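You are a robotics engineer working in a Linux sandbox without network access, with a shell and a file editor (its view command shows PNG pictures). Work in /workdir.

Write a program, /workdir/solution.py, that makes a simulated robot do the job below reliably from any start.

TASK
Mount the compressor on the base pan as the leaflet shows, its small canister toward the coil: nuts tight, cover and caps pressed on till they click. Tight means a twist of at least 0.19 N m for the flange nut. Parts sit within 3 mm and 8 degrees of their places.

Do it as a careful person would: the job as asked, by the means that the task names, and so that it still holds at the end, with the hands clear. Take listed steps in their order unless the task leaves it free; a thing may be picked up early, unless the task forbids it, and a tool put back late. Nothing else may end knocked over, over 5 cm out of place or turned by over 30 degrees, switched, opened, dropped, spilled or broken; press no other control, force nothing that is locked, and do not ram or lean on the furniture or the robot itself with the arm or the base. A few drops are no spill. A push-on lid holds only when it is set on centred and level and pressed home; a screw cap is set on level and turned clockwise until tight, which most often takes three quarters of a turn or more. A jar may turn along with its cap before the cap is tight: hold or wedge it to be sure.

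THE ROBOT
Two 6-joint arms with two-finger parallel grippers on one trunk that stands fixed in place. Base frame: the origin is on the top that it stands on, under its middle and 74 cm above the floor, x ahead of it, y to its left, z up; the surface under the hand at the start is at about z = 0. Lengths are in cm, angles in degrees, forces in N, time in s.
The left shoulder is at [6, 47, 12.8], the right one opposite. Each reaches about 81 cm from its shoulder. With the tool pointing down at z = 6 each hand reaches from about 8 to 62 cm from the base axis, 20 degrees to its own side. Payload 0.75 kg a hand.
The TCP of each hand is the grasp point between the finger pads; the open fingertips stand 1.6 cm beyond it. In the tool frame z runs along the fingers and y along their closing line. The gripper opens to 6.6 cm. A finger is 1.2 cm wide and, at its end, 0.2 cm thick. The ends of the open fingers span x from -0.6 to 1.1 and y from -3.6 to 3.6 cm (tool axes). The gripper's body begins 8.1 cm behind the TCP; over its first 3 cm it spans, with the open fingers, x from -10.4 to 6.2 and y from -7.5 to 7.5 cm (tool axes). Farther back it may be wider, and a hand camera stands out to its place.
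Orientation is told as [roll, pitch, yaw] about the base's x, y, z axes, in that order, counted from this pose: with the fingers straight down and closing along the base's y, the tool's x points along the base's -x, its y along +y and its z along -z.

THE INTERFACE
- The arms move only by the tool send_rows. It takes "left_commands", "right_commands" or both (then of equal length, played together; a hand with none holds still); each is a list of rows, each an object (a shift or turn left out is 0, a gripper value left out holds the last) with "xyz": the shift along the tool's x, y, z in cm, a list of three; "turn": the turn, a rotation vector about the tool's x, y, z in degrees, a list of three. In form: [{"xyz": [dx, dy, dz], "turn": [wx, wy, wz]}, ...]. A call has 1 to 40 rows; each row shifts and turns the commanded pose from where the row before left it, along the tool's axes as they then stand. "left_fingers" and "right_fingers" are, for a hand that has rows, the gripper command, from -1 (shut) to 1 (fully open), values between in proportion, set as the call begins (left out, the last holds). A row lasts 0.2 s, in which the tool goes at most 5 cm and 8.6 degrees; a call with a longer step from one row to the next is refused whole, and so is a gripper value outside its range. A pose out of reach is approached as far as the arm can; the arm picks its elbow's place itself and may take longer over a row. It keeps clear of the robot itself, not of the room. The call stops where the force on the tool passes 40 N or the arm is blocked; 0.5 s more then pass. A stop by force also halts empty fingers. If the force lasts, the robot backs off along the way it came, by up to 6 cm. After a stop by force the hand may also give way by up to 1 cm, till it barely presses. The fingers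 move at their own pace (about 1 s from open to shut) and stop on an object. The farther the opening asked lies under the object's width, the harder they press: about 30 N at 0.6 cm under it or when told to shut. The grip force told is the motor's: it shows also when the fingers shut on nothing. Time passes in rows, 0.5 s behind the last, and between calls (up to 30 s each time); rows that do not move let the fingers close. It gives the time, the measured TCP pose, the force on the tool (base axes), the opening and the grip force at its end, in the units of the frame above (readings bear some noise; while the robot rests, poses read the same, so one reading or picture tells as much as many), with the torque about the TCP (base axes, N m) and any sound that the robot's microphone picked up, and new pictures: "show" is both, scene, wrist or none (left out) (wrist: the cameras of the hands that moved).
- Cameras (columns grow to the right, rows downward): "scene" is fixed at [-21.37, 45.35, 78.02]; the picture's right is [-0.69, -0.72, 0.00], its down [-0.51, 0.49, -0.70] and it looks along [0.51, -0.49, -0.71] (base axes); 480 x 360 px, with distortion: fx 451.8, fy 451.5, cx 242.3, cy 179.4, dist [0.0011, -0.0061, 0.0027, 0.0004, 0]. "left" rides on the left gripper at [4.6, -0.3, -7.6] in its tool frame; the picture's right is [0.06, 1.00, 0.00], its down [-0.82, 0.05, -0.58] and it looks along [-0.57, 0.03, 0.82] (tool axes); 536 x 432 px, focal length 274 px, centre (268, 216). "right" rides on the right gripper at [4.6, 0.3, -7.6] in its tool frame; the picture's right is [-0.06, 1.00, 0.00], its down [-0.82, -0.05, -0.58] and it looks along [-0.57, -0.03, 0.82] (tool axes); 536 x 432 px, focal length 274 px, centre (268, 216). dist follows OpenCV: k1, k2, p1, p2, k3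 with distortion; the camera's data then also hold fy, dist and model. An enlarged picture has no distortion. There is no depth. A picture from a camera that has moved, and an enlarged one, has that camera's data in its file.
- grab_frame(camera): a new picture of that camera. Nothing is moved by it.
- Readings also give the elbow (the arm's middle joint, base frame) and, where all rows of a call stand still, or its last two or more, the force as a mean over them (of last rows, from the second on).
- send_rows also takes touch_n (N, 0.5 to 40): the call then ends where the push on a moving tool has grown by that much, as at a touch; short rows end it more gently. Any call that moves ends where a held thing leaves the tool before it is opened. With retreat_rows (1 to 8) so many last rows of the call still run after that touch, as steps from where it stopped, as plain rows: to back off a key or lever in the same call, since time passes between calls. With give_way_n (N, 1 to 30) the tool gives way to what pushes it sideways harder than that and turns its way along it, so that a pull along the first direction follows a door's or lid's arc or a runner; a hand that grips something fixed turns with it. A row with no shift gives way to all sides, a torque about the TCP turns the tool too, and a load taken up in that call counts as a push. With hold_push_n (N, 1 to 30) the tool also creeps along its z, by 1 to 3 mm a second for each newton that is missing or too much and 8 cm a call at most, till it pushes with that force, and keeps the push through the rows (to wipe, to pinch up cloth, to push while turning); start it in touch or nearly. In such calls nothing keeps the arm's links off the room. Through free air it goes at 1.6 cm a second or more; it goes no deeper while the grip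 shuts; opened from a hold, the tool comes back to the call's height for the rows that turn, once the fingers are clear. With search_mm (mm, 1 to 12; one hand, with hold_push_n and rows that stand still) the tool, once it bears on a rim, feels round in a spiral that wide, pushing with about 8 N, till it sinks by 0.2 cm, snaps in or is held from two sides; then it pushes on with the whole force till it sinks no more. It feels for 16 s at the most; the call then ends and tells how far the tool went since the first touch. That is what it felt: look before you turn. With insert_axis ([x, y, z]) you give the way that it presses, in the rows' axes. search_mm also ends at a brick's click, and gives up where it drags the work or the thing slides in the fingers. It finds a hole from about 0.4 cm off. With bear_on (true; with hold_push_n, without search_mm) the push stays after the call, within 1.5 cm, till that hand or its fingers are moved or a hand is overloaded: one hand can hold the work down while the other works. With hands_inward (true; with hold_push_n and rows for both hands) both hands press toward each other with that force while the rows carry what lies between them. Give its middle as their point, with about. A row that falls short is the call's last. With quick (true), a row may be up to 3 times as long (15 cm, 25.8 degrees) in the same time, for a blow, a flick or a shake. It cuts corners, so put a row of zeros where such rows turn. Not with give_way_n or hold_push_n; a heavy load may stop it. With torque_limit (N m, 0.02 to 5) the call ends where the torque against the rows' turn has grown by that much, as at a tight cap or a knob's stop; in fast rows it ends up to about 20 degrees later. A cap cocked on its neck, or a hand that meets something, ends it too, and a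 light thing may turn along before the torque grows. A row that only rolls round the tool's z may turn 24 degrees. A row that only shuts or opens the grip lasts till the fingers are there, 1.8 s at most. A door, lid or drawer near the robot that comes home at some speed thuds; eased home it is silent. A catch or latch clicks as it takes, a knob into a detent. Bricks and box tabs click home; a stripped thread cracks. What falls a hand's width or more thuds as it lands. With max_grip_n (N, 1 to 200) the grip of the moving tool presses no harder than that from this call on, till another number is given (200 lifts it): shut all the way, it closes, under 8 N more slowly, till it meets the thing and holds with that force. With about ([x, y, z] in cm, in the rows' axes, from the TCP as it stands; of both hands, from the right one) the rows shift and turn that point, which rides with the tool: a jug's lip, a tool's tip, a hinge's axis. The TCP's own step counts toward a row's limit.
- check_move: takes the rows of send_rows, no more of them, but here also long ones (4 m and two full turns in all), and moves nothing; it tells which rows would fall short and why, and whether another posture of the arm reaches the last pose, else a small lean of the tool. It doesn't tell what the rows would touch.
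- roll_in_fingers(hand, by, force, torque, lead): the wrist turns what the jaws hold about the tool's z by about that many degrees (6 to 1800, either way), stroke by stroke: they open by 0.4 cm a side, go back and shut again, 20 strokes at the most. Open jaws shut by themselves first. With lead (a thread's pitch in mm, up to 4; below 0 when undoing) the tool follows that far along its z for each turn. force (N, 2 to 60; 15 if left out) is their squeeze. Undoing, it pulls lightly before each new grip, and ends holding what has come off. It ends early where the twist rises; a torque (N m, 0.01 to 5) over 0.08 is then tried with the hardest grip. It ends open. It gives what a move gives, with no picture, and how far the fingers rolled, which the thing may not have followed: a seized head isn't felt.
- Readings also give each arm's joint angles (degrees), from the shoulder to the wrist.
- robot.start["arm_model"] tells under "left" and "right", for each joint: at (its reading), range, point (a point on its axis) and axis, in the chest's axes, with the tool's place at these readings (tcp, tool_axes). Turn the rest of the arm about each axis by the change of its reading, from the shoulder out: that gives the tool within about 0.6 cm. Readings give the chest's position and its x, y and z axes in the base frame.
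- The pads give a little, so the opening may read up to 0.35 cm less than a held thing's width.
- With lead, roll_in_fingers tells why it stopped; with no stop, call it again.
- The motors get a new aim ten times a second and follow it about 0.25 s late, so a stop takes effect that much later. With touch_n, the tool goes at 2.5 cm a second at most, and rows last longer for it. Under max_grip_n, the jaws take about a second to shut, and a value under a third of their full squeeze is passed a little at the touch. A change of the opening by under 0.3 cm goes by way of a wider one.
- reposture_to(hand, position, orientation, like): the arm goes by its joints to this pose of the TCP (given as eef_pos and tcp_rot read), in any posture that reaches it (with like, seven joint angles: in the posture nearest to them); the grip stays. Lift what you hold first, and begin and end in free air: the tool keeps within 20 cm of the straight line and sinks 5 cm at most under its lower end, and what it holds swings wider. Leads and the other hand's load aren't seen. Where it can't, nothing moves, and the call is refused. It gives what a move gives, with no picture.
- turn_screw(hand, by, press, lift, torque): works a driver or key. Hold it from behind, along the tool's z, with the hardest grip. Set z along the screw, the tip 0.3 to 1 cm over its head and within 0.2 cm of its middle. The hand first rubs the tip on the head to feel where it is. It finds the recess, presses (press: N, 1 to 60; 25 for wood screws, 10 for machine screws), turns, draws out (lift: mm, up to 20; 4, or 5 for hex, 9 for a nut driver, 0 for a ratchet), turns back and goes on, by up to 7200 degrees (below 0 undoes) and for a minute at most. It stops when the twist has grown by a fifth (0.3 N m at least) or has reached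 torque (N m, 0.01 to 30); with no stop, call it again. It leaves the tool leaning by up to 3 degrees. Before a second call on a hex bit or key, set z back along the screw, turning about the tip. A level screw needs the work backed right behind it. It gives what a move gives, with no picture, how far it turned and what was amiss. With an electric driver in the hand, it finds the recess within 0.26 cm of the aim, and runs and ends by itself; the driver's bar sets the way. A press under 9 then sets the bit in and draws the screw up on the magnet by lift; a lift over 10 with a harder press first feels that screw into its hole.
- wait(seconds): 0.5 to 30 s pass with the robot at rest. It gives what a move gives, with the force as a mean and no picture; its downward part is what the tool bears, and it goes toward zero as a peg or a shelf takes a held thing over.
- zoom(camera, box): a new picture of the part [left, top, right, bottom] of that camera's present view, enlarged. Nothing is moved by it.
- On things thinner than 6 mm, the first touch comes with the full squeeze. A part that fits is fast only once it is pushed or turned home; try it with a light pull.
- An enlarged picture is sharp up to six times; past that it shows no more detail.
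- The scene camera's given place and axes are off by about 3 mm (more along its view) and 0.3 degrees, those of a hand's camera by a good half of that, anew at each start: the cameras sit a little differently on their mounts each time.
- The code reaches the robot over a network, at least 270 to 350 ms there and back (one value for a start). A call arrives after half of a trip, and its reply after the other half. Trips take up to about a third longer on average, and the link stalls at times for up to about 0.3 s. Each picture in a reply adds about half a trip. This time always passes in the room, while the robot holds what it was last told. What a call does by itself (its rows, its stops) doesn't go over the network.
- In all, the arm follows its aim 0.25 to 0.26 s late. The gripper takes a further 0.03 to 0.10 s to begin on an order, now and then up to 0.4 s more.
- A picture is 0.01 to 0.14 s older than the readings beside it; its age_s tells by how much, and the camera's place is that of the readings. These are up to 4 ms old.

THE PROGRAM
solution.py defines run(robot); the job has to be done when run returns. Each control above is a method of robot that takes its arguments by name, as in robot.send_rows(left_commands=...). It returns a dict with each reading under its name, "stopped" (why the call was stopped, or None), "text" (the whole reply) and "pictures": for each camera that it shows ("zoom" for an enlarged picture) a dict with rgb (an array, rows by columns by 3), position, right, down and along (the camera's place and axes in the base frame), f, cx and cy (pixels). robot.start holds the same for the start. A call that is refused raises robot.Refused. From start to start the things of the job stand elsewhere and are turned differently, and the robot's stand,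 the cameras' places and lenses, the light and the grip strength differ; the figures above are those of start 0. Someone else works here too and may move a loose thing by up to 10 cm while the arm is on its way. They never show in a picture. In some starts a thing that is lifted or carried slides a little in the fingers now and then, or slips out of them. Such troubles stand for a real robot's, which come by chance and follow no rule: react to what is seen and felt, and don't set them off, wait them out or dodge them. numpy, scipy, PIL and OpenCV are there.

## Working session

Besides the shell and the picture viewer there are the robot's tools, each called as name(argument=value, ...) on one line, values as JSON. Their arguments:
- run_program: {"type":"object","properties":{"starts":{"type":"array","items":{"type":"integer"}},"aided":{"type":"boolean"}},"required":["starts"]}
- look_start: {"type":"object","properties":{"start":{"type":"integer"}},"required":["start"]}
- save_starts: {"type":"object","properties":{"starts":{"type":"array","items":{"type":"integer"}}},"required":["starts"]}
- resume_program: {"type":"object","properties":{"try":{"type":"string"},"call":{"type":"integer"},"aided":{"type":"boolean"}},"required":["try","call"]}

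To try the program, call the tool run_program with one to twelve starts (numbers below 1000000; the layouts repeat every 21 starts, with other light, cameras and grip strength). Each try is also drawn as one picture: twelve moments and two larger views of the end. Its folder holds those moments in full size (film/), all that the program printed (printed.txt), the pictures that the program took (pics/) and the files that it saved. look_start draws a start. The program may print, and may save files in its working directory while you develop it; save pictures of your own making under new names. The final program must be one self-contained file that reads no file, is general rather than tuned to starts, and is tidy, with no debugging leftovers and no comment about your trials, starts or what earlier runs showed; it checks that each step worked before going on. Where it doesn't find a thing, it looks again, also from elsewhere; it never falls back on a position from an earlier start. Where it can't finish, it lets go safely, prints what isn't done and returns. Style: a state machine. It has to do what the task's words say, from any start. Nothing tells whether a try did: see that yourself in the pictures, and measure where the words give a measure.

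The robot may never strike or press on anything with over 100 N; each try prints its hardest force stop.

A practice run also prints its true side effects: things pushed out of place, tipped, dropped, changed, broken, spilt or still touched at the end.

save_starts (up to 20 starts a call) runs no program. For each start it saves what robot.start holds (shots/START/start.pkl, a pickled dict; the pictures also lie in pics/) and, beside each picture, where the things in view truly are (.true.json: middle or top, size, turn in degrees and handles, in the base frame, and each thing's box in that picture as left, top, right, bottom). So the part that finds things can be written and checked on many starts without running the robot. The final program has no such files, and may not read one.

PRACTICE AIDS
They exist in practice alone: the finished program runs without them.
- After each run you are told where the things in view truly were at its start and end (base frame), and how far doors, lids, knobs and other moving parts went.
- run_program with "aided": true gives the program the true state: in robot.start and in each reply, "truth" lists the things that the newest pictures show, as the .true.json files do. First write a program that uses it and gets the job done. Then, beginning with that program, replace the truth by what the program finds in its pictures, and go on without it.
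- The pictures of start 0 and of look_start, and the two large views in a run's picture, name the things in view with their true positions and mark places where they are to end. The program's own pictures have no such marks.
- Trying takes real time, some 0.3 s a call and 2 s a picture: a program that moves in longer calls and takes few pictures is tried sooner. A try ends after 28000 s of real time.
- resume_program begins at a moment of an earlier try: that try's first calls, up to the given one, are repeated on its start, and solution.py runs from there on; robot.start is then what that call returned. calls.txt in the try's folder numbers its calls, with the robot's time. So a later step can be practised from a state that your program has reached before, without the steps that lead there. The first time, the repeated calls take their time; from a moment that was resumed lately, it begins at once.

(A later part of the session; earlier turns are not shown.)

```bash
cd /workdir && wc -l src/*.py && cat src/h_job.py
```

```text
   167 src/a_geometry.py
   250 src/b_fit.py
   191 src/c_models.py
   266 src/d_arm.py
    81 src/e_estimate.py
   412 src/f_scene.py
   231 src/g_plan.py
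   467 src/h_job.py
  2065 total
# ---------------------------------------------------------------- the job

OUTLOOKS = ((30, 42, 10, 0), (33, 40, 170, 15), (22, 20, -70, 5), (16, 10, -15, 15), (38, 14, -150, 25))
HIGH, LOW = 16.0, 5.5
PATIENCE = 12
SNUG, TIGHT, UTMOST = 0.1, 0.21, 0.28  # twists in N m
AJAR = NUT.width + 1


class Setback(Exception):
    """A step did not work out."""


class Job:
    """The state machine. Each state is a method that returns the next one."""

    def __init__(self, robot):
        self.robot, self.arms = robot, [Arm(robot, hand) for hand in HANDS]
        self.scene = Scene(self.arms)
        self.arm, self.part, self.goal, self.plan, self.yaw = self.arms[0], None, SEATS[0], None, 0.0
        self.counts, self.failures, self.aim = Counter(), defaultdict(list), self.arm.joints
        self.started, self.snug = None, False  # the nut that is on its stud, and whether it has been run down
        self.berth = None  # the pan's pose before any nut was turned
        self.regrip, self.trim = False, 0.0  # whether to take a new grip, and how much higher than planned

    def run(self):
        state = self.survey
        while state:
            state = self.step(state)

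    def step(self, state):
        try:
            return state()
        except (Setback, self.robot.Refused) as setback:
            print(f"{self.goal.kind.name}, {state.__name__}: {setback}")
            self.failures[self.goal].append(Stance(self.arm, self.aim, self.arm.load))
            return self.recover if self.setbacks < PATIENCE + 3 else self.finish

    # ------------------------------------------------------------ what several states share

    def count(self, event, amount=1):
        """Counts an event; gives how much of it came before at the present seat."""
        self.counts[self.goal, event] += amount
        return self.counts[self.goal, event] - amount

    @property
    def setbacks(self):
        return len(self.failures[self.goal])

    @property
    def target(self):
        return self.scene.where(self.plan.seat) @ turn(z=self.yaw)

    def planner(self, part=None):
        return Planner(self.scene, self.arms, part or self.part, self.failures[self.goal])

    def adopt(self, plan):
        if plan.cost == np.inf:
            raise Setback("no hand has the reach and the room for it")
        self.plan, self.part = plan, plan.part

    def travel(self, goal, lowest):
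        """Goes to some joint angles; after each stop on the way it goes higher."""
        self.aim, lowest = goal, lowest + min(self.count("stops", 0), 2) * 8 * (lowest > 0)
        path = Room(self.scene.solids(), self.arm.width, self.arm.held).route(self.arm, goal, lowest)
        if path is None:
            raise Setback("there is no free way")
        arrived = self.arm.follow(path)
        if self.arm.held and not self.arm.holds:
            raise Setback("the part has slipped out of the fingers")
        if not arrived:
            self.count("stops")
            raise Setback("the arm was stopped on its way")

    def travel_to(self, tool, lowest=HIGH):
        near = apart(tool[:3, 3], self.arm.tool[:3, 3]) < 5
        self.travel(self.arm.posture(tool), 0.0 if near else lowest)

    def use(self, arm):
        if arm is not self.arm:
            self.travel(home_of(self.arm), HIGH)
        self.arm = arm

    def spread(self, width):
        """Moves the empty fingers toward a width, as far as there is room."""
        arm, solids = self.arm, self.scene.solids()
        widths = np.linspace(arm.width, width, 1 + round(abs(width - arm.width) / 0.6))
        gaps = np.array([Room(solids, width).gaps(arm, arm.joints).min() for width in widths])
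        free = np.cumprod(gaps > min(0.5, gaps[0] - 0.05)).sum()
        if free > 1:
            arm.open(widths[free - 1])

    def glances(self):
        """Pauses for a look from where the hand is, and then from higher up and other sides."""
        yield
        tool, room = self.arm.tool, Room(self.scene.solids(), self.arm.width, self.arm.held)
        for lift, yaw in ((1.5, 30), (1.5, -30), (3, 0)):
            pose = nudge(tool, np.r_[lift * UP, yaw * UP])
            if room.cost(self.arm, [pose]) < np.inf:
                self.travel_to(pose)
                yield

    def measure_grip(self):
        """Makes sure that the fingers hold the part; tells whether it could also be seen how."""
        seen = self.scene.find_held(self.arm)
        if not self.arm.holds:
            raise Setback("the part has left the fingers")
        return seen

    def gripped(self):
        """Whether the fingers have shut on the part as meant. If not, the next grip is made higher or lower."""
        excess = self.arm.width - self.part.kind.width
        if -0.45 < excess < 0.1:
            return True
        self.trim = np.clip(self.trim + 0.08 * np.sign(excess), -0.16, 0.24)
        return False

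    def overlook(self):
        """Rises for a look at the whole pan, which is loose."""
        arm, middle = self.arm, self.scene.the(PAN).middle
        tool = upright((*middle[:2], 22), bearing(middle - arm.shoulder)) @ shift(-4) @ turn(y=180)
        arm.rise(3)
        self.travel_to(tool)
        if not arm.held:
            self.spread(WIDEST)
        self.scene.follow_pan(arm)

    def complete(self):
        self.scene.mount(self.part, self.goal)
        self.snug, self.trim = False, 0.0
        return self.choose

    # ------------------------------------------------------------ turning a nut

    @property
    def hub(self):
        return self.part.pose[:3, 3] + self.trim * UP

    def wrench(self, angle, offset=ORIGIN):
        """The tool's pose at an angle of its stroke about the nut."""
        return frame(self.hub + offset, self.target) @ turn(z=angle) @ inverse(self.plan.grip)

    def swing(self, end, width, step=7.5, pull=ORIGIN, **options):
        """Sets the fingers to a width and then turns the hand about the stud."""
        arm = self.arm
        start = yaw_of(inverse(self.target) @ arm.tool @ self.plan.grip)
        shares = np.linspace(0, 1, 2 + int(abs(end - start) / step))[1:]
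        path = [arm.joints_for(self.wrench(start + share * (end - start), share * pull)) for share in shares]
        arm.follow([arm.joints] * 2 + path, width=width, **options)
        arm.lead = arm.slack

    def measure_nut(self):
        if not self.scene.find_on_stud(self.arm, self.part, self.goal):
            raise Setback("the nut is not between the fingers")

    def centre(self, leeway):
        way = self.hub - apply(self.arm.tool, self.plan.grip[:3, 3])
        if np.linalg.norm(way) > leeway:
            self.arm.glide(0.8 * way)

    def stroke(self, look):
        """Makes one stroke with the nut, drawing the pan toward its berth; tells whether the nut resisted."""
        arm, half = self.arm, self.plan.stroke / 2
        self.swing(half, AJAR)
        if look:
            self.measure_nut()
        self.centre(0.25)
        pull = np.clip(0.25 * ((self.berth @ self.goal.pose)[:3, 3] - self.hub), -0.4, 0.4) * (1, 1, 0)
        self.swing(-half, 0, pull=pull, torque_limit=min(UTMOST, SNUG + 0.03 * self.count("false alarms", 0)))
        if not self.gripped() and abs(arm.width - NUT.width) > 0.4:
            raise Setback("the fingers missed the nut")
        self.count("degrees", self.plan.stroke)
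        return arm.resisted

    def replan(self, snug):
        """Leaves the nut, to come back with a grip that suits it better."""
        self.swing(0, AJAR)
        self.snug, self.trim = snug, 0.0
        self.measure_nut()
        self.overlook()
        return self.straddle

    # ------------------------------------------------------------ states

    def survey(self):
        """Calibrates the hands' cameras and finds the things on the table."""
        scene, views = self.scene, []
        for arm in self.arms:
            arm.follow([arm.joints - (0, 8, 0, 0, 0, 0), home_of(arm)])
            arm.open(WIDEST, show="wrist")
            arm.read_mount()
        for arm in self.arms:
            for place in OUTLOOKS:
                if arm.mount is arm.told_mount:
                    scene.find_fingers(arm)
                arm.follow([outlook(arm, *place)])
                views.append(scene.view(arm))
            arm.follow([home_of(arm)])
        scene.take_stock(views)
        return self.choose

    def search(self):
        """Looks over one half of the table for what is missing, each time from other sides."""
        rounds, views = self.count("searches"), []
        if rounds >= PATIENCE:
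            return self.finish
        if rounds == PATIENCE // 2:
            self.scene.mirages.clear()
        self.use(self.arms[self.arm is self.arms[0]] if rounds else self.arm)
        for x, y, yaw, lean in OUTLOOKS + ((27, 2, 0, 20),):
            with suppress(Setback):
                self.travel(outlook(self.arm, x, y, yaw + 110 * (rounds // 2), lean), HIGH)
                self.spread(WIDEST)
                views.append(self.scene.view(self.arm))
        self.scene.take_stock(views)
        return self.choose

    def choose(self):
        """Takes the leaflet's next step and the part that is easiest to bring there."""
        scene = self.scene
        self.goal = next(iter(scene.open_seats()), self.goal)
        if not scene.open_seats() or self.setbacks >= PATIENCE:
            return self.finish
        parts = scene.loose(self.goal.kind)
        if not (parts and scene.knows(PAN) and scene.the(COMPRESSOR)):
            return self.search
        if self.goal is SEATS[0] and not scene.knows(DRIVER, LEAFLET) and self.count("searches", 0) < 2:
            return self.search
        if self.started in parts:
            return self.straddle
        plan = cheapest([self.planner(part).plan(self.goal) for part in parts])
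        for part in parts if plan.cost == np.inf else ():
            scene.forget(part)
        self.adopt(plan)
        return self.approach

    def approach(self):
        """Goes over the part and measures it, till the plan for it holds."""
        self.use(self.plan.arm)
        arm, part = self.arm, self.part
        above = shift(z=max(6, part.kind.height - part.kind.hold + 2))
        hover = above @ part.pose @ inverse(self.plan.grip)
        self.spread(min(arm.width, opening_for(part.kind)))
        self.travel_to(hover)
        self.spread(WIDEST)
        if part.kind in WAYS_UP and part.kind.name in self.scene.dropped and not part.real:
            return self.inspect
        if not any(self.scene.look(arm, part) for _ in self.glances()):
            self.scene.forget(part)
            raise Setback("the part is not where it was seen")
        self.adopt(self.planner().plan(self.goal))
        change = gap(hover, above @ part.pose @ inverse(self.plan.grip))
        settled = self.plan.arm is arm and np.linalg.norm(change / np.repeat([2, 12], 3)) < 1
        return self.grasp if settled or self.count("approaches") % 4 == 3 else self.approach

    def inspect(self):
        """Looks at a part from all round, to see whether it has fallen over."""
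        arm, part, views = self.arm, self.part, []
        room = Room(self.scene.solids(), arm.width)
        for yaw in range(-144, 180, 72):
            facing = upright(part.middle, bearing(part.middle - arm.shoulder) + yaw) @ turn(y=180)
            postures = [arm.posture(facing @ shift(0.5 * height, 0, -height)) for height in (6, 10, 14, 18)]
            for posture in [posture for posture in postures if room.gaps(arm, posture).min() > 1][:1]:
                self.travel(posture, LOW)
                views.append(self.scene.view_of(arm, part))
        if not self.scene.find_any_way_up(views, part):
            self.scene.forget(part)
            raise Setback("the part is not where it was seen")
        return self.choose

    def grasp(self):
        self.use(self.plan.arm)
        arm, part, grip = self.arm, self.part, self.plan.grip
        above = min(part.kind.height - part.kind.hold, 2.6) + 0.7
        arm.open(opening_for(part.kind))
        self.travel_to(shift(z=above + 0.5) @ part.pose @ inverse(grip))
        if not self.scene.look(arm, part):
            raise Setback("the part is not under the hand")
        pinch = apply(part.pose @ inverse(grip), PINCH) + self.trim * UP
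        pose, part.mark, part.touched = part.pose, Mark(part.pose, TOUCHED), True
        arm.bring(PINCH, pinch + (above + 0.4) * UP)
        if arm.lower(PINCH, pinch, 0.45) > 0.25 or apart(apply(arm.tool, PINCH), pinch) > 0.25:
            raise Setback("the fingers did not get round the part")
        arm.open(0)
        if not self.gripped():
            raise Setback("the fingers missed the part")
        part.grip, arm.held = inverse(arm.tool) @ pose, part
        part.grip[1, 3] = 0
        self.measure_grip()
        return self.carry

    def carry(self):
        arm, part = self.arm, self.part
        arm.load = part.kind.load
        arm.rise(2.5)
        self.measure_grip()
        planner = self.planner()
        if self.regrip or planner.placing(arm, part.grip, self.plan.seat)[0] == np.inf:
            self.regrip = False
            self.adopt(planner.parking(arm))
        seat = self.plan.seat
        self.yaw = planner.placing(arm, part.grip, seat)[1]
        tool = shift(z=seat.mouth + 1.5) @ self.target @ inverse(part.grip)
        self.travel_to(planner.viewpoint(arm, seat, tool) if seat.host else tool, LOW + part.kind.hold)
        return self.align

    def align(self):
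        """Measures the part and its seat from close by, and turns the part to suit."""
        scene, arm, part, seat = self.scene, self.arm, self.part, self.plan.seat
        for _ in range(4):
            if seat.host and not any(scene.look(arm, scene.the(seat.host), seat.landmark) for _ in self.glances()):
                self.overlook()
                raise Setback("the seat is not where it was seen")
            if not self.measure_grip() and seat.host:
                raise Setback("the part does not show in the fingers")
            pose = arm.tool @ part.grip
            miss = gap(pose, self.target)[3:]
            if np.linalg.norm(miss / (1.5, 1.5, 0.5 if part.kind is COMPRESSOR else 1.5)) < 1:
                break
            arm.follow(arm.line(arm.tool, frame(pose[:3, 3], self.target) @ inverse(part.grip)))
        return self.insert if seat.host else self.park

    def park(self):
        """Lowers the part till the mat bears it, and leaves it there."""
        arm, part = self.arm, self.part
        arm.lower(part.grip[:3, 3], self.target[:3, 3] - 0.7 * UP, 0.3, 0.3)
        arm.relax()
        part.mark = self.scene.standing(self.goal.kind, arm.tool @ part.grip @ shift(z=part.kind.height / 2))
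        part.kind, part.real = self.goal.kind, part.kind is self.goal.kind
        arm.let_go(opening_for(part.kind))
        arm.rise(3)
        if self.count("rests") > 3:
            raise Setback("the part has been set down again and again")
        return self.choose

    def insert(self):
        """Lowers the part onto its seat. Where it was held up at the mouth twice, it is tried close beside."""
        arm, seat, point, tries = self.arm, self.plan.seat, self.part.grip[:3, 3], self.count("insertions")
        place = self.target[:3, 3] + circle(0.1 * (tries > 1 and not seat.threaded), count=5)[2 * tries % 5]
        inside, arm.clicked = max(0, seat.mouth - 0.5), False
        arm.bring(point, place + (seat.mouth + 1.2) * UP)
        arm.lower(point, place + (seat.mouth + 0.3) * UP)
        if inside + arm.lower(point, place + inside * UP, 0.2) > seat.mouth - 0.12:
            raise Setback("the part does not go onto its seat")
        if seat.threaded and apart(apply(arm.tool, point), self.target[:3, 3]) > 0.15:
            raise Setback("the nut has come down beside the middle of its stud")
        if not seat.threaded and arm.lower(point, place - 0.1 * UP, 0.3, 0.05) > 0.5 and not seat.clicks:
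            raise Setback("the part does not go down")
        return self.press if seat.clicks else self.release

    def press(self):
        for force in (8, 12, 16, 20):
            self.arm.push(self.part.grip[:3, 3], -force * UP)
            if self.arm.clicked:
                return self.release
        raise Setback("the part does not click")

    def release(self):
        arm, part, seat = self.arm, self.part, self.plan.seat
        arm.push(part.grip[:3, 3], -2 * seat.clicks * UP)
        part.mark = Mark(shift(z=seat.threaded * THREAD) @ self.target, SEATED)
        arm.let_go(opening_for(part.kind))
        arm.rise(3)
        return self.check

    def check(self):
        """Makes sure that the part has stayed on its seat: by ear if it clicked, else by eye."""
        scene, arm, part, seat = self.scene, self.arm, self.part, self.plan.seat
        for _ in self.glances():
            if seat.host is COMPRESSOR and not seat.clicks:
                scene.look(arm, scene.the(COMPRESSOR), seat.landmark)
            if arm.clicked if seat.clicks else scene.look(arm, part) and scene.sits(part, seat):
                break
        else:
            raise Setback("the part is not on its seat")
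        if not seat.threaded:
            return self.complete()
        self.started, self.trim = part, 0.0
        if self.berth is None:
            self.berth = scene.the(PAN).pose
        return self.straddle

    def straddle(self):
        """Brings the open fingers round a nut that sits on its stud."""
        self.adopt(self.planner(self.started).turning(self.goal, self.snug))
        self.use(self.plan.arm)
        arm, nut, point, self.yaw = self.arm, self.part, self.plan.grip[:3, 3], 0.0
        arm.open(opening_for(NUT))
        self.travel_to(self.wrench(0, 1.7 * UP))
        if not self.scene.find_on_stud(arm, nut, self.goal):
            if not any(self.scene.look(arm, nut) for _ in self.glances()) and self.count("misses") % 3 == 2:
                self.scene.forget(nut)
            raise Setback("the nut does not show on its stud")
        arm.bring(point, self.hub + 1.4 * UP)
        if arm.lower(point, self.hub, 0.45) > 0.3:
            raise Setback("the fingers did not get round the nut")
        return self.tighten if self.snug else self.run_down

    def run_down(self):
        """Turns the nut down its stud by a few strokes, or till it resists twice in a row."""
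        for number in range(5):
            if self.stroke(look=number == 0) and self.stroke(look=True):
                return self.replan(snug=True)
        if self.count("degrees", 0) > 2400 + 400 * self.count("false alarms", 0):
            return self.replan(snug=True)
        return self.run_down

    def tighten(self):
        """Twists the nut by two flats, bearing down on it; it is tight once it has twice withstood the full twist."""
        arm, nut, grip = self.arm, self.part, self.plan.grip
        self.measure_nut()
        before, twists = yaw_of(nut.pose), self.count("twists")
        flat = wrap(before - bearing(self.wrench(0)[:3, 1]) + 90, NUT.period)
        self.swing(flat + 12, AJAR)
        self.swing(flat + 2, AJAR, 2)
        friction = np.mean([arm.rest().twist for _ in range(3)])
        self.centre(0.12)
        self.centre(0.12)
        arm.open(0)
        gripped, arm.lead = self.gripped(), arm.slack
        if gripped:
            arm.push(grip[:3, 3], -min(12 + 2 * twists, 18) * UP)
            arm.spin(grip, -13, torque_limit=UTMOST)
        twist = UTMOST if arm.resisted else gripped * (arm.twist - friction)
        arm.relax()
        self.swing(flat, AJAR)
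        self.measure_nut()
        yielded = wrap(before - yaw_of(nut.pose), NUT.period) > 6
        if twist >= (UTMOST if yielded else TIGHT) and self.count("full twists"):
            self.overlook()
            return self.complete()
        if twists % 8 == 7:
            raise Setback("the nut does not come tight")
        loose = yielded and twist < TIGHT
        self.count("false alarms", loose)
        return self.replan(snug=not loose) if yielded or twists % 4 == 3 else self.tighten

    def recover(self):
        """Frees the hand after a setback. A part that it still holds is tried again, or set down for a new grip."""
        scene, arm = self.scene, self.arm
        arm.relax()
        if scene.the(PAN):
            scene.mount()
        if arm.holds:
            self.regrip = self.count("retries") % 3 == 2 or self.setbacks >= PATIENCE
            return self.carry
        if arm.held:
            scene.forget(arm.held)
        arm.let_go(np.clip(arm.width + 1.2, AJAR, WIDEST))
        arm.rise(3)
        return self.choose

    def finish(self):
        """Tells what is not done, sets down what is still held, and takes the hand away."""
        arm = self.arm
        for seat in self.scene.open_seats():
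            print(f"Not done: {seat.kind.name}")
        with suppress(Setback, self.robot.Refused):
            if arm.holds:
                point = arm.held.grip[:3, 3]
                arm.lower(point, apply(arm.tool, point) * (1, 1, 0), 0.45)
            arm.let_go(min(WIDEST, arm.width + 1.2))
            self.travel(home_of(arm), HIGH)


def run(robot):
    Job(robot).run()
```

```bash
cd /workdir && cat src/f_scene.py && cat tools/build.py
```

```text
# ---------------------------------------------------------------- what is where

GREYS = ("dark", "dim", "grey", "pale")
# How far a thing may be from where it is expected: three shifts and three turns.
STANDING, ANY_YAW = (1.0, 1.0, 0.02, 0.2, 0.2), 8.0
IN_FINGERS = (0.25, 0.05, 0.2, 1.5, 3.0, 2.5)
SHAKEN = (0.25, 0.25, 0.1, 0.2, 0.2, 1.0)
DRAGGED = (0.5, 0.5, 0.1, 0.3, 0.3, 3.5)
SHOVED = (2.5, 2.5, 0.1, 0.3, 0.3, 5.0)
SEATED = (0.3, 0.3, 0.2, 1.0, 1.0, 1.5)
TOUCHED = (0.5, 0.5, 0.1, 0.5, 0.5, 7.0)


@dataclass(eq=False)
class Part:
    """A thing on the table. While a hand holds it, its grip is its pose in that tool's frame."""
    kind: Kind
    mark: Mark
    grip: np.ndarray = None
    seat: Seat = None
    real: bool = False
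    touched: bool = False

    @property
    def pose(self):
        return self.mark.seen

    @property
    def middle(self):
        return apply(self.pose, (0, 0, self.kind.height / 2))

    def solids(self):
        pose = self.pose
        return [solid.at(pose) for solid in self.kind.shape.solids]


def on_mat(places, rim=0):
    return (np.abs(places[..., 0] - 27) < 38 - rim) & (np.abs(places[..., 1]) < 64 - rim)


TABLE = np.stack(np.meshgrid(np.arange(-10, 65), np.arange(-63, 64), 0.0, indexing="ij"), axis=-1)[:, :, 0]
SPOTS = TABLE.reshape(-1, 3)


def robot_solids():
    """The camera's pole and the feet of both arms."""
    pieces = [cylinder(5.6, 0, 5), cylinder(4.4, 5, 10), cylinder(1.9, 10, 90)]
    for x, y, _ in SHOULDERS.values():
        pieces += [cylinder(10.5, 0, 1.2, x, y), cylinder(7, 0, 17, x, y), box(x - 21, x, y - 7, y + 7, 0, 9)]
    return [Solid(piece) for piece in pieces]


def colours_of(view):
    """A mask for each colour, with the white balance taken from the green mat."""
    rows, columns = np.mgrid[0:view.rgb.shape[0]:4, 0:view.rgb.shape[1]:4]
    some = view.smooth[::4, ::4]
    mat = on_mat(view.on_level(np.stack([columns, rows], axis=-1), 0)) & (view.clear[::4, ::4] > 0)
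    mat &= (some[..., 1] > 1.12 * some[..., 0]) & (some[..., 1] > 0.9 * some[..., 2]) & (some[..., 1] > 60)
    balance = np.median(some[mat], axis=0) if mat.sum() > 100 else (118, 160, 139)
    red, green, blue = np.moveaxis(view.smooth / balance * (0.74, 1, 0.87), -1, 0)
    grey = (red > 0.84 * green) & (red < 1.2 * green) & (blue > 0.74 * green)
    black = np.maximum(red, blue) < 0.27
    return {"mat": (red < 0.84 * green) & (blue > 0.72 * green) & (blue < 1.05 * green) & (green > 0.38),
            "dark": black | (grey & (green < 0.64)),
            "dim": np.where(green < 0.64, 1, 0.5) * (black | grey),
            "grey": black | grey,
            "pale": grey & (green > 0.8),
            "red": (red > 1.4 * green) & (blue > 0.72 * green),
            "brass": (red > green) & (blue < 0.68 * green),
            "yellow": (red > 0.92 * green) & (blue < 0.8 * green) & (green > 0.4),
            "blue": (blue > 1.2 * green) & (blue > 1.5 * red) & (blue > 0.3)}


def patches(view, colours, kind):
    """The places of the patches that have a kind's colour and size, each with a merit."""
    labels, _ = ndimage.label(ndimage.binary_closing(colours[kind.colour]) & (view.clear > 0))
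    found = []
    for number, window in enumerate(ndimage.find_objects(labels), 1):
        window = tuple(slice(max(0, side.start - 7), side.stop + 7) for side in window)
        patch = labels[window] == number
        pixel = np.argwhere(patch).mean(axis=0)[::-1] + (window[1].start, window[0].start)
        place = view.on_level(pixel, 0.7 * kind.height)
        ray = apply(inverse(view.camera), place)
        size = patch.sum() * ray[2] ** 3 / np.linalg.norm(ray) / view.f ** 2 / (kind.width * kind.height)
        if patch.sum() < 8 or not 0.4 < size < 2.6 or not on_mat(place):
            continue
        distance = ndimage.distance_transform_edt(~patch)
        ground = colours["mat"] | (colours["grey"] & ~colours[kind.colour])
        alone = (ground[window] & (view.clear[window] > 0))[(distance > 4) & (distance < 7)].mean()
        if alone > (0.6 if kind.colour in GREYS else 0.3):
            merit = alone ** 3 * np.exp(-4 * np.log(size / 1.2) ** 2) * min(1, 40 / np.linalg.norm(ray)) ** 2
            found.append((merit, place * (1, 1, 0)))
    return found


def share_of(views, colour, points):
    """For each row of points, the share of its clear sights in which it has a colour."""
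    hits = sights = 0
    for view, colours in views:
        placed = apply(inverse(view.camera), points)
        pixels = view.project(placed)
        clear = (view.at(view.clear, pixels) > 0) & (placed[..., 2] > 3)
        hits, sights = hits + (clear * view.at(colours[colour], pixels)).mean(axis=-1), sights + clear.mean(axis=-1)
    return hits / (sights + 0.3)


def find_columns(views, colour, heights, radius, foot):
    """The likeliest poses on the mat for something that fills a column with a colour and has a grey foot."""
    shares = share_of(views, colour, SPOTS[:, None] + np.concatenate([circle(radius, z, count=5) for z in heights]))
    shares *= np.minimum(1, 0.3 + share_of(views, "grey", SPOTS[:, None] + circle(foot, 0.5, count=8)))
    shares *= np.minimum(1, 0.5 + share_of(views, "mat", SPOTS[:, None] + circle(9, count=8))) * on_mat(SPOTS, 7)
    while shares.max() > 0.35:
        near = np.linalg.norm(SPOTS - SPOTS[shares.argmax()], axis=1) < 4
        yield frame(SPOTS[near & (shares > 0.9 * shares.max())].mean(axis=0))
        shares[near] = 0


def find_oblongs(views, depth, width, yaws):
    """The likeliest pose, if there is any, for a pale oblong that has the mat before it and at its ends."""
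    paleness = share_of(views, "pale", TABLE[:, :, None]) - share_of(views, "mat", TABLE[:, :, None])
    offsets = np.moveaxis(np.mgrid[-27:28, -27:28, 0:1], 0, -1)[:, :, 0]
    found = [(0.35, [])]
    for yaw in yaws:
        x, y, _ = np.moveaxis(apply(turn(z=-yaw), offsets), -1, 0)
        inside = (np.abs(x) < depth / 2) & (np.abs(y) < width / 2)
        ends = (np.abs(x) < depth / 2) & (np.abs(np.abs(y) - width / 2 - 2) < 2)
        front = (np.abs(x + depth / 2 + 1.5) < 1.5) & (np.abs(y) < width / 2)
        kernel = 0.5 * inside / inside.sum() - 0.25 * ends / ends.sum() - 0.25 * front / front.sum()
        scores = cv2.filter2D(paleness, -1, kernel, borderType=cv2.BORDER_CONSTANT)
        found.append((scores.max(), [upright(SPOTS[scores.argmax()], yaw)]))
    return max(found, key=lambda match: match[0])[1]


def mask(views, solids, margin):
    for (view, _), solid in itertools.product(views, solids):
        view.hide(apply(inverse(view.camera), swollen(solid.corners, margin)))


def solids_of(parts):
    return [solid for part in parts for solid in part.solids()]


class Scene:
    """What is known of the things on the table, and the looking that keeps it true."""

    def __init__(self, arms):
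        self.calibration = Calibration(arms)
        self.fixtures, self.parts, self.mirages = robot_solids(), [], defaultdict(list)
        self.bare, self.dropped = np.zeros((0, 3)), set()

    def the(self, kind):
        return next((part for part in self.parts if part.kind is kind), None)

    def knows(self, *kinds):
        """Whether things of these kinds have been made out by their edges."""
        return all(self.the(kind) and self.the(kind).real for kind in kinds)

    def loose(self, kind):
        return [part for part in self.parts if part.kind.name == kind.name and part.seat is None]

    def open_seats(self):
        return [seat for seat in SEATS if all(part.seat is not seat for part in self.parts)]

    def forget(self, part):
        self.parts.remove(part)
        if part.touched:
            self.dropped.add(part.kind.name)
        elif not part.real:
            self.mirages[part.kind].append(part.middle)

    def where(self, seat):
        return self.the(seat.host).pose @ seat.pose if seat.host else seat.pose

    def sits(self, part, seat):
        """Whether a part is on a seat; a nut may be anywhere on its thread."""
        offset = apply(inverse(self.where(seat)), part.pose[:3, 3])
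        highest = seat.mouth if seat.threaded else min(0.6, 0.8 * seat.mouth)
        return apart(offset, ORIGIN) < 0.35 and offset[2] < highest

    def solids(self, *without):
        return self.fixtures + solids_of(part for part in self.parts if part.grip is None and part not in without)

    def floor_at(self, place):
        """The height of the mat, the pan's floor or the rack at a place."""
        floors = [part.solids()[0] for part in self.parts if part.kind in (PAN, RACK)]
        under = [floor for floor in floors if floor.distance(np.r_[place[:2], floor.middle[2]]) < 0]
        return max([0.0] + [floor.corners[:, 2].max() for floor in under])

    def standing(self, kind, pose):
        """The mark for a thing that stands on whatever is under a pose."""
        pose = upright((*pose[:2, 3], self.floor_at(pose[:3, 3])), yaw_of(pose))
        return Mark(pose, STANDING + (ANY_YAW if kind.period else 0.01 if kind.hold else 3,))

    def enter(self, kind, pose):
        self.parts.append(Part(kind, self.standing(kind, pose)))
        return self.parts[-1]

    def view(self, arm, about=None, margin=0.0):
        """A new picture; it is enlarged around points in the camera's frame, if there are any."""
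        (focal, centre, size), window = arm.lens, None
        if about is not None:
            pixels = centre + focal * about[:, :2] / np.maximum(about[:, 2:], 1)
            rim = margin * focal / np.maximum(about[:, 2:], 5)
            low, high = (pixels - rim).min(axis=0).clip(0, size), (pixels + rim).max(axis=0).clip(0, size)
            span = np.ceil(np.clip(((high - low) / size).max(), 1 / 6, 1) * size)
            corner = np.clip((low + high - span) // 2, 0, size - span)
            window = [int(value) for value in (*corner, *corner + span)]
        view = View(arm.picture(window), arm)
        for corners in finger_corners(arm.width):
            view.hide(apply(inverse(arm.mount), swollen(corners, 0.05)))
        return view

    @staticmethod
    def find_fingers(arm):
        """Finds the camera's true place on the hand from where the fingertips show."""
        covariance = np.diag([0.15, 0.15, 0.3, 0.2, 0.2, 0.2]) ** 2
        fit = View(arm.picture(), arm).fit(fingers_shape(arm.width), [inverse(arm.told_mount)], covariance)
        if fit.quality > 0.7:
            arm.mount = inverse(fit.pose)

    def close_up(self, arm, kind, pose, margin):
        """A picture of a part at a pose in the tool's frame. Only a dark part is lost against the fingers behind it."""
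        into_camera = inverse(arm.mount)
        view = self.view(arm, apply(into_camera @ pose, kind.shape.points), margin)
        if kind.colour not in (GROMMET.colour, COMPRESSOR.colour, NUT.colour):
            view.clear[2:-2, 2:-2] = 1
            view.blockers = [Solid(corners).at(into_camera) for corners in finger_corners(arm.width + 0.4)]
        return view

    @staticmethod
    def fit_near(view, kind, poses, spread):
        """Fits a part near some poses in the tool's frame."""
        into_camera = inverse(view.arm.mount)
        spread = twice(into_camera) @ spread
        return view.fit(kind.shape, [into_camera @ pose for pose in poses], spread @ spread.T)

    def find_held(self, arm):
        """Measures how the fingers hold a part, which may have slid in them; tells whether it was made out."""
        kind, grip = arm.held.kind, arm.held.grip
        view = self.close_up(arm, kind, grip, 0.9)
        fit = self.fit_near(view, kind, [grip], 0.6 * np.diag(IN_FINGERS))
        if fit.quality < kind.least_quality + 0.25:
            slides = [grip @ shift(z=-slide) for slide in np.arange(0, min(2, kind.height / 2), 0.35)]
            fit = fit.or_better(self.fit_near(view, kind, slides, 1.5 * np.diag(IN_FINGERS)), 0.05)
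        if fit.shows(kind):
            arm.held.grip = arm.mount @ fit.pose
        return fit.shows(kind)

    def find_on_stud(self, arm, nut, seat):
        """Measures a nut that stands between the open fingers, and takes the pan to have slid along with it."""
        into_tool = inverse(arm.tool)
        view = self.close_up(arm, NUT, into_tool @ nut.pose, 0.9)
        fit = self.fit_near(view, NUT, [into_tool @ nut.pose], twice(into_tool) * (0.3, 0.3, 0.15, 0.2, 0.2, 25))
        if fit.shows(NUT):
            pose = view.camera @ fit.pose
            nut.mark = Mark(upright(pose[:3, 3], yaw_of(pose)), SEATED)
            self.mount(drift=frame((pose - self.where(seat))[:3, 3] * (1, 1, 0)))
        return fit.shows(NUT)

    def mount(self, part=None, seat=None, drift=np.eye(4)):
        """Notes a part on its seat. All that is mounted rides on the pan, which may have been pushed a little."""
        if part:
            part.seat = seat
        self.the(PAN).mark = Mark(drift @ self.the(PAN).pose, SHAKEN)
        for seat, part in itertools.product(SEATS, self.parts):
            if part.seat is seat:
                part.mark = Mark(self.where(seat), SEATED)

    def follow_pan(self, arm):
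        """Measures where the pan has got to, by the compressor on it or by its own edges."""
        self.mount()
        view, pan, compressor = self.view(arm), self.the(PAN), self.the(COMPRESSOR)
        part = compressor if compressor and compressor.seat else pan
        before = part.pose
        for spread in (DRAGGED, SHOVED, DRAGGED):
            part.mark = Mark(part.pose, spread)
            pan.real = self.find(view, part)
            if pan.real and part.mark.latest.quality > part.kind.least_quality + 0.15:
                break
        after = upright((*part.pose[:2, 3], before[2, 3]), yaw_of(part.pose))
        self.mount(drift=np.eye(4) if part is pan else after @ inverse(before))

    def match(self, view, part, shape=None):
        """Fits a part to a picture near where it should be; gives the fit, and whether that has it turned otherwise."""
        kind, mark, into_camera = part.kind, part.mark, inverse(view.camera)
        guess, covariance = self.calibration.predict(view, mark)
        step = 120 if kind is COMPRESSOR and not part.seat else 360
        if mark.latest is None and mark.spread[5] == ANY_YAW:
            step = 15
        guesses = [guess @ turn(z=yaw) for yaw in np.arange(0, max(1, kind.period), step)]
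        view.blockers = [solid.at(into_camera) for solid in self.solids(part)]
        view.blockers += [solid.at(inverse(view.arm.mount) @ view.arm.held.grip) for solid in view.arm.held_solids()]
        fit = view.fit(shape or kind.shape, guesses, covariance, 4 if mark.latest and step == 360 else 8)
        if fit.quality < kind.least_quality + 0.1:
            freer = covariance + np.diag(np.repeat([0.4, 2.5], 3) ** 2)
            fit = fit.or_better(view.fit(shape or kind.shape, [fit.guess], freer), 0.1)
        return fit, fit.guess is not guesses[0]

    def find(self, view, part, shape=None):
        """Tells whether a picture shows a part near where it should be, and learns from that."""
        fit, turned = self.match(view, part, shape)
        if fit.shows(part.kind):
            if turned:
                part.mark = Mark(view.camera @ fit.guess, part.mark.spread)
            self.calibration.add(part.mark, fit)
            part.real = True
        return fit.shows(part.kind)

    def find_any_way_up(self, views, part):
        """Finds the way up that suits some pictures of a part best; tells whether any does."""
        def evidence(trial):
            return sum((fit.quality - 0.35) * fit.length for fit, _ in (self.match(view, trial) for view in views))

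        self.parts.remove(part)
        trials = []
        for kind, view in itertools.product(WAYS_UP[part.kind], views):
            fit, _ = self.match(view, Part(kind, self.standing(kind, part.pose)))
            if fit.shows(kind):
                trials.append(Part(kind, Mark(self.standing(kind, view.camera @ fit.pose).pose, TOUCHED)))
        best = max(trials, key=evidence, default=part)
        part.kind, part.mark = best.kind if best.kind.fallen else part.kind, best.mark
        self.parts.append(part)
        for view in views:
            self.find(view, part)
        return part.real

    def view_of(self, arm, part, shape=None):
        points = apply(inverse(arm.tool @ arm.mount) @ part.pose, (shape or part.kind.shape).points)
        return self.view(arm, points, 0.8 if part.mark.latest else 0.8 + 2 * part.mark.spread[0])

    def look(self, arm, part, shape=None):
        return self.find(self.view_of(arm, part, shape), part, shape)

    def find_pan(self, view):
        """Finds the pan by its blue coil, wherever it stands."""
        labels, count = ndimage.label(ndimage.binary_closing(colours_of(view)["blue"] & (view.clear > 0), iterations=2))
        if count:
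            coil = view.on_level(np.argwhere(labels == np.bincount(labels.ravel())[1:].argmax() + 1)[:, ::-1], 4.5)
            known, self.parts = self.parts, [part for part in self.parts if part.kind is not PAN and not part.seat]
            for yaw in sorted(range(-90, 91, 10), key=abs):
                pose = upright(coil.mean(axis=0) * (1, 1, 0), yaw) @ shift(-8, 0, 0.28)
                pan = Part(PAN, Mark(pose, (2.5, 2.5, 0.01, 0.05, 0.05, 2)))
                if self.find(view, pan):
                    known = [pan] + [part for part in known if part.kind is not PAN]
                    break
            self.parts = known

    def confirm(self, views, kind, poses):
        """Enters a large thing at the first of some poses that its edges bear out, or else at the likeliest."""
        found = self.loose(kind)
        self.parts = [part for part in self.parts if part not in found]
        poses = (pose for pose in poses if all(apart(pose[:3, 3], mirage) > 3 for mirage in self.mirages[kind]))
        for pose in itertools.islice(poses, 3):
            found.append(Part(kind, self.standing(kind, pose)))
            points = np.concatenate([(solid.corners + solid.middle) / 2 for solid in found[-1].solids()])
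            for view, _ in sorted(views, key=lambda pair: -share_of([pair], kind.colour, points))[:3]:
                self.find(view, found[-1])
            if found[-1].real:
                break
        if found:
            self.parts.append(max(found, key=lambda part: part.real))

    def find_fixtures(self, views):
        """Notes the leaflet, the nut driver and the rack, to keep clear of them, and where the mat is bare."""
        if not len(self.bare):
            self.bare = SPOTS[(share_of(views, "mat", SPOTS[:, None]) > 0.5) & on_mat(SPOTS, 10)]
        if not self.knows(LEAFLET):
            self.confirm(views, LEAFLET, [pose @ shift(-2) for pose in find_oblongs(views, 3, 42, range(-44, 45, 2))])
            mask(views, solids_of(self.loose(LEAFLET)), 0.7)
        if not self.knows(DRIVER):
            self.confirm(views, DRIVER, find_columns(views, DRIVER.colour, (12, 13.5, 15, 16.5), 0.7, 2.2))
            mask(views, solids_of(self.loose(DRIVER)), 0.7)
        if not self.knows(RACK):
            self.confirm(views, RACK, find_oblongs(views, 3.6, 15, range(-90, 90, 10)))

    def is_taken(self, kind, place):
        """Whether a patch at a place is accounted for."""
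        if any(apart(place, mirage) < 2 for mirage in self.mirages[kind]):
            return True
        if kind in (COVER, PROTECTOR) and self.the(RACK) and self.the(RACK).solids()[0].distance(place) < 1:
            return True
        alike = GREYS if kind.colour in GREYS else (kind.colour,)
        return any(apart(place, part.middle) < (7.5 if part.kind is COMPRESSOR else part.kind.width / 2 + 1.2)
                   for part in self.parts if part.kind.colour in alike and part.kind.hold)

    def find_parts(self, views):
        """Enters the job's parts, as far as they are missing and the pictures show them."""
        if not self.the(COMPRESSOR):
            self.confirm(views, COMPRESSOR, find_columns(views, COMPRESSOR.colour, (1.5, 3.5, 5.5, 7.5), 1.9, 1.9))
            mask(views, solids_of(self.loose(COMPRESSOR)), 0.7)
        for kind in (COVER, GROMMET, NUT, PROTECTOR, BLUE_CAP, RED_CAP):
            found = [patch for view, colours in views for patch in patches(view, colours, kind)]
            while len(self.loose(kind)) < sum(seat.kind is kind for seat in self.open_seats()):
                found = [patch for patch in found if not self.is_taken(kind, patch[1])]
                if not found:
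                    break
                groups = [[patch for patch in found if apart(patch[1], place) < 1.8] for _, place in found]
                merits, places = zip(*max(groups, key=lambda group: sum(merit for merit, _ in group)))
                self.enter(kind, frame(np.average(places, axis=0, weights=merits)))

    def take_stock(self, views):
        """Enters all that is missing, as far as some pictures show it."""
        views = [(view, colours_of(view)) for view in views]
        if not self.knows(PAN):
            for view, _ in sorted(views, key=lambda pair: -np.sum(pair[1]["blue"] & (pair[0].clear > 0)))[:6]:
                self.find(view, self.the(PAN)) if self.knows(PAN) else self.find_pan(view)
            if any(part.seat for part in self.parts):
                self.mount()
        large = self.solids(*[part for part in self.parts if part.kind.height < 3 or not part.real])
        mask(views, [solid for solid in large if solid.middle[2] > 0.45 or not self.the(COMPRESSOR)], 0.3)
        self.find_fixtures(views)
        self.find_parts(views)
"""build.py [final] [checkpoint.pkl] [extra.py ...]"""
import sys,glob,base64,zlib
src=''.join(open(f).read().rstrip()+'\n\n\n' for f in sorted(glob.glob('/workdir/src/[a-y]_*.py'))).rstrip()+'\n'
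if 'final' not in sys.argv:
    src+=open('/workdir/tools/z_dev.py').read()
    for a in sys.argv[1:]:
        src+=f"\nRESUME = {base64.b64encode(zlib.compress(open(a,'rb').read()))!r}\n" if a.endswith('.pkl') else '\n'+open(a).read()
compile(src,'solution.py','exec'); open('/workdir/solution.py','w').write(src); print(len(src),'chars',src.count('\n'),'lines')
```

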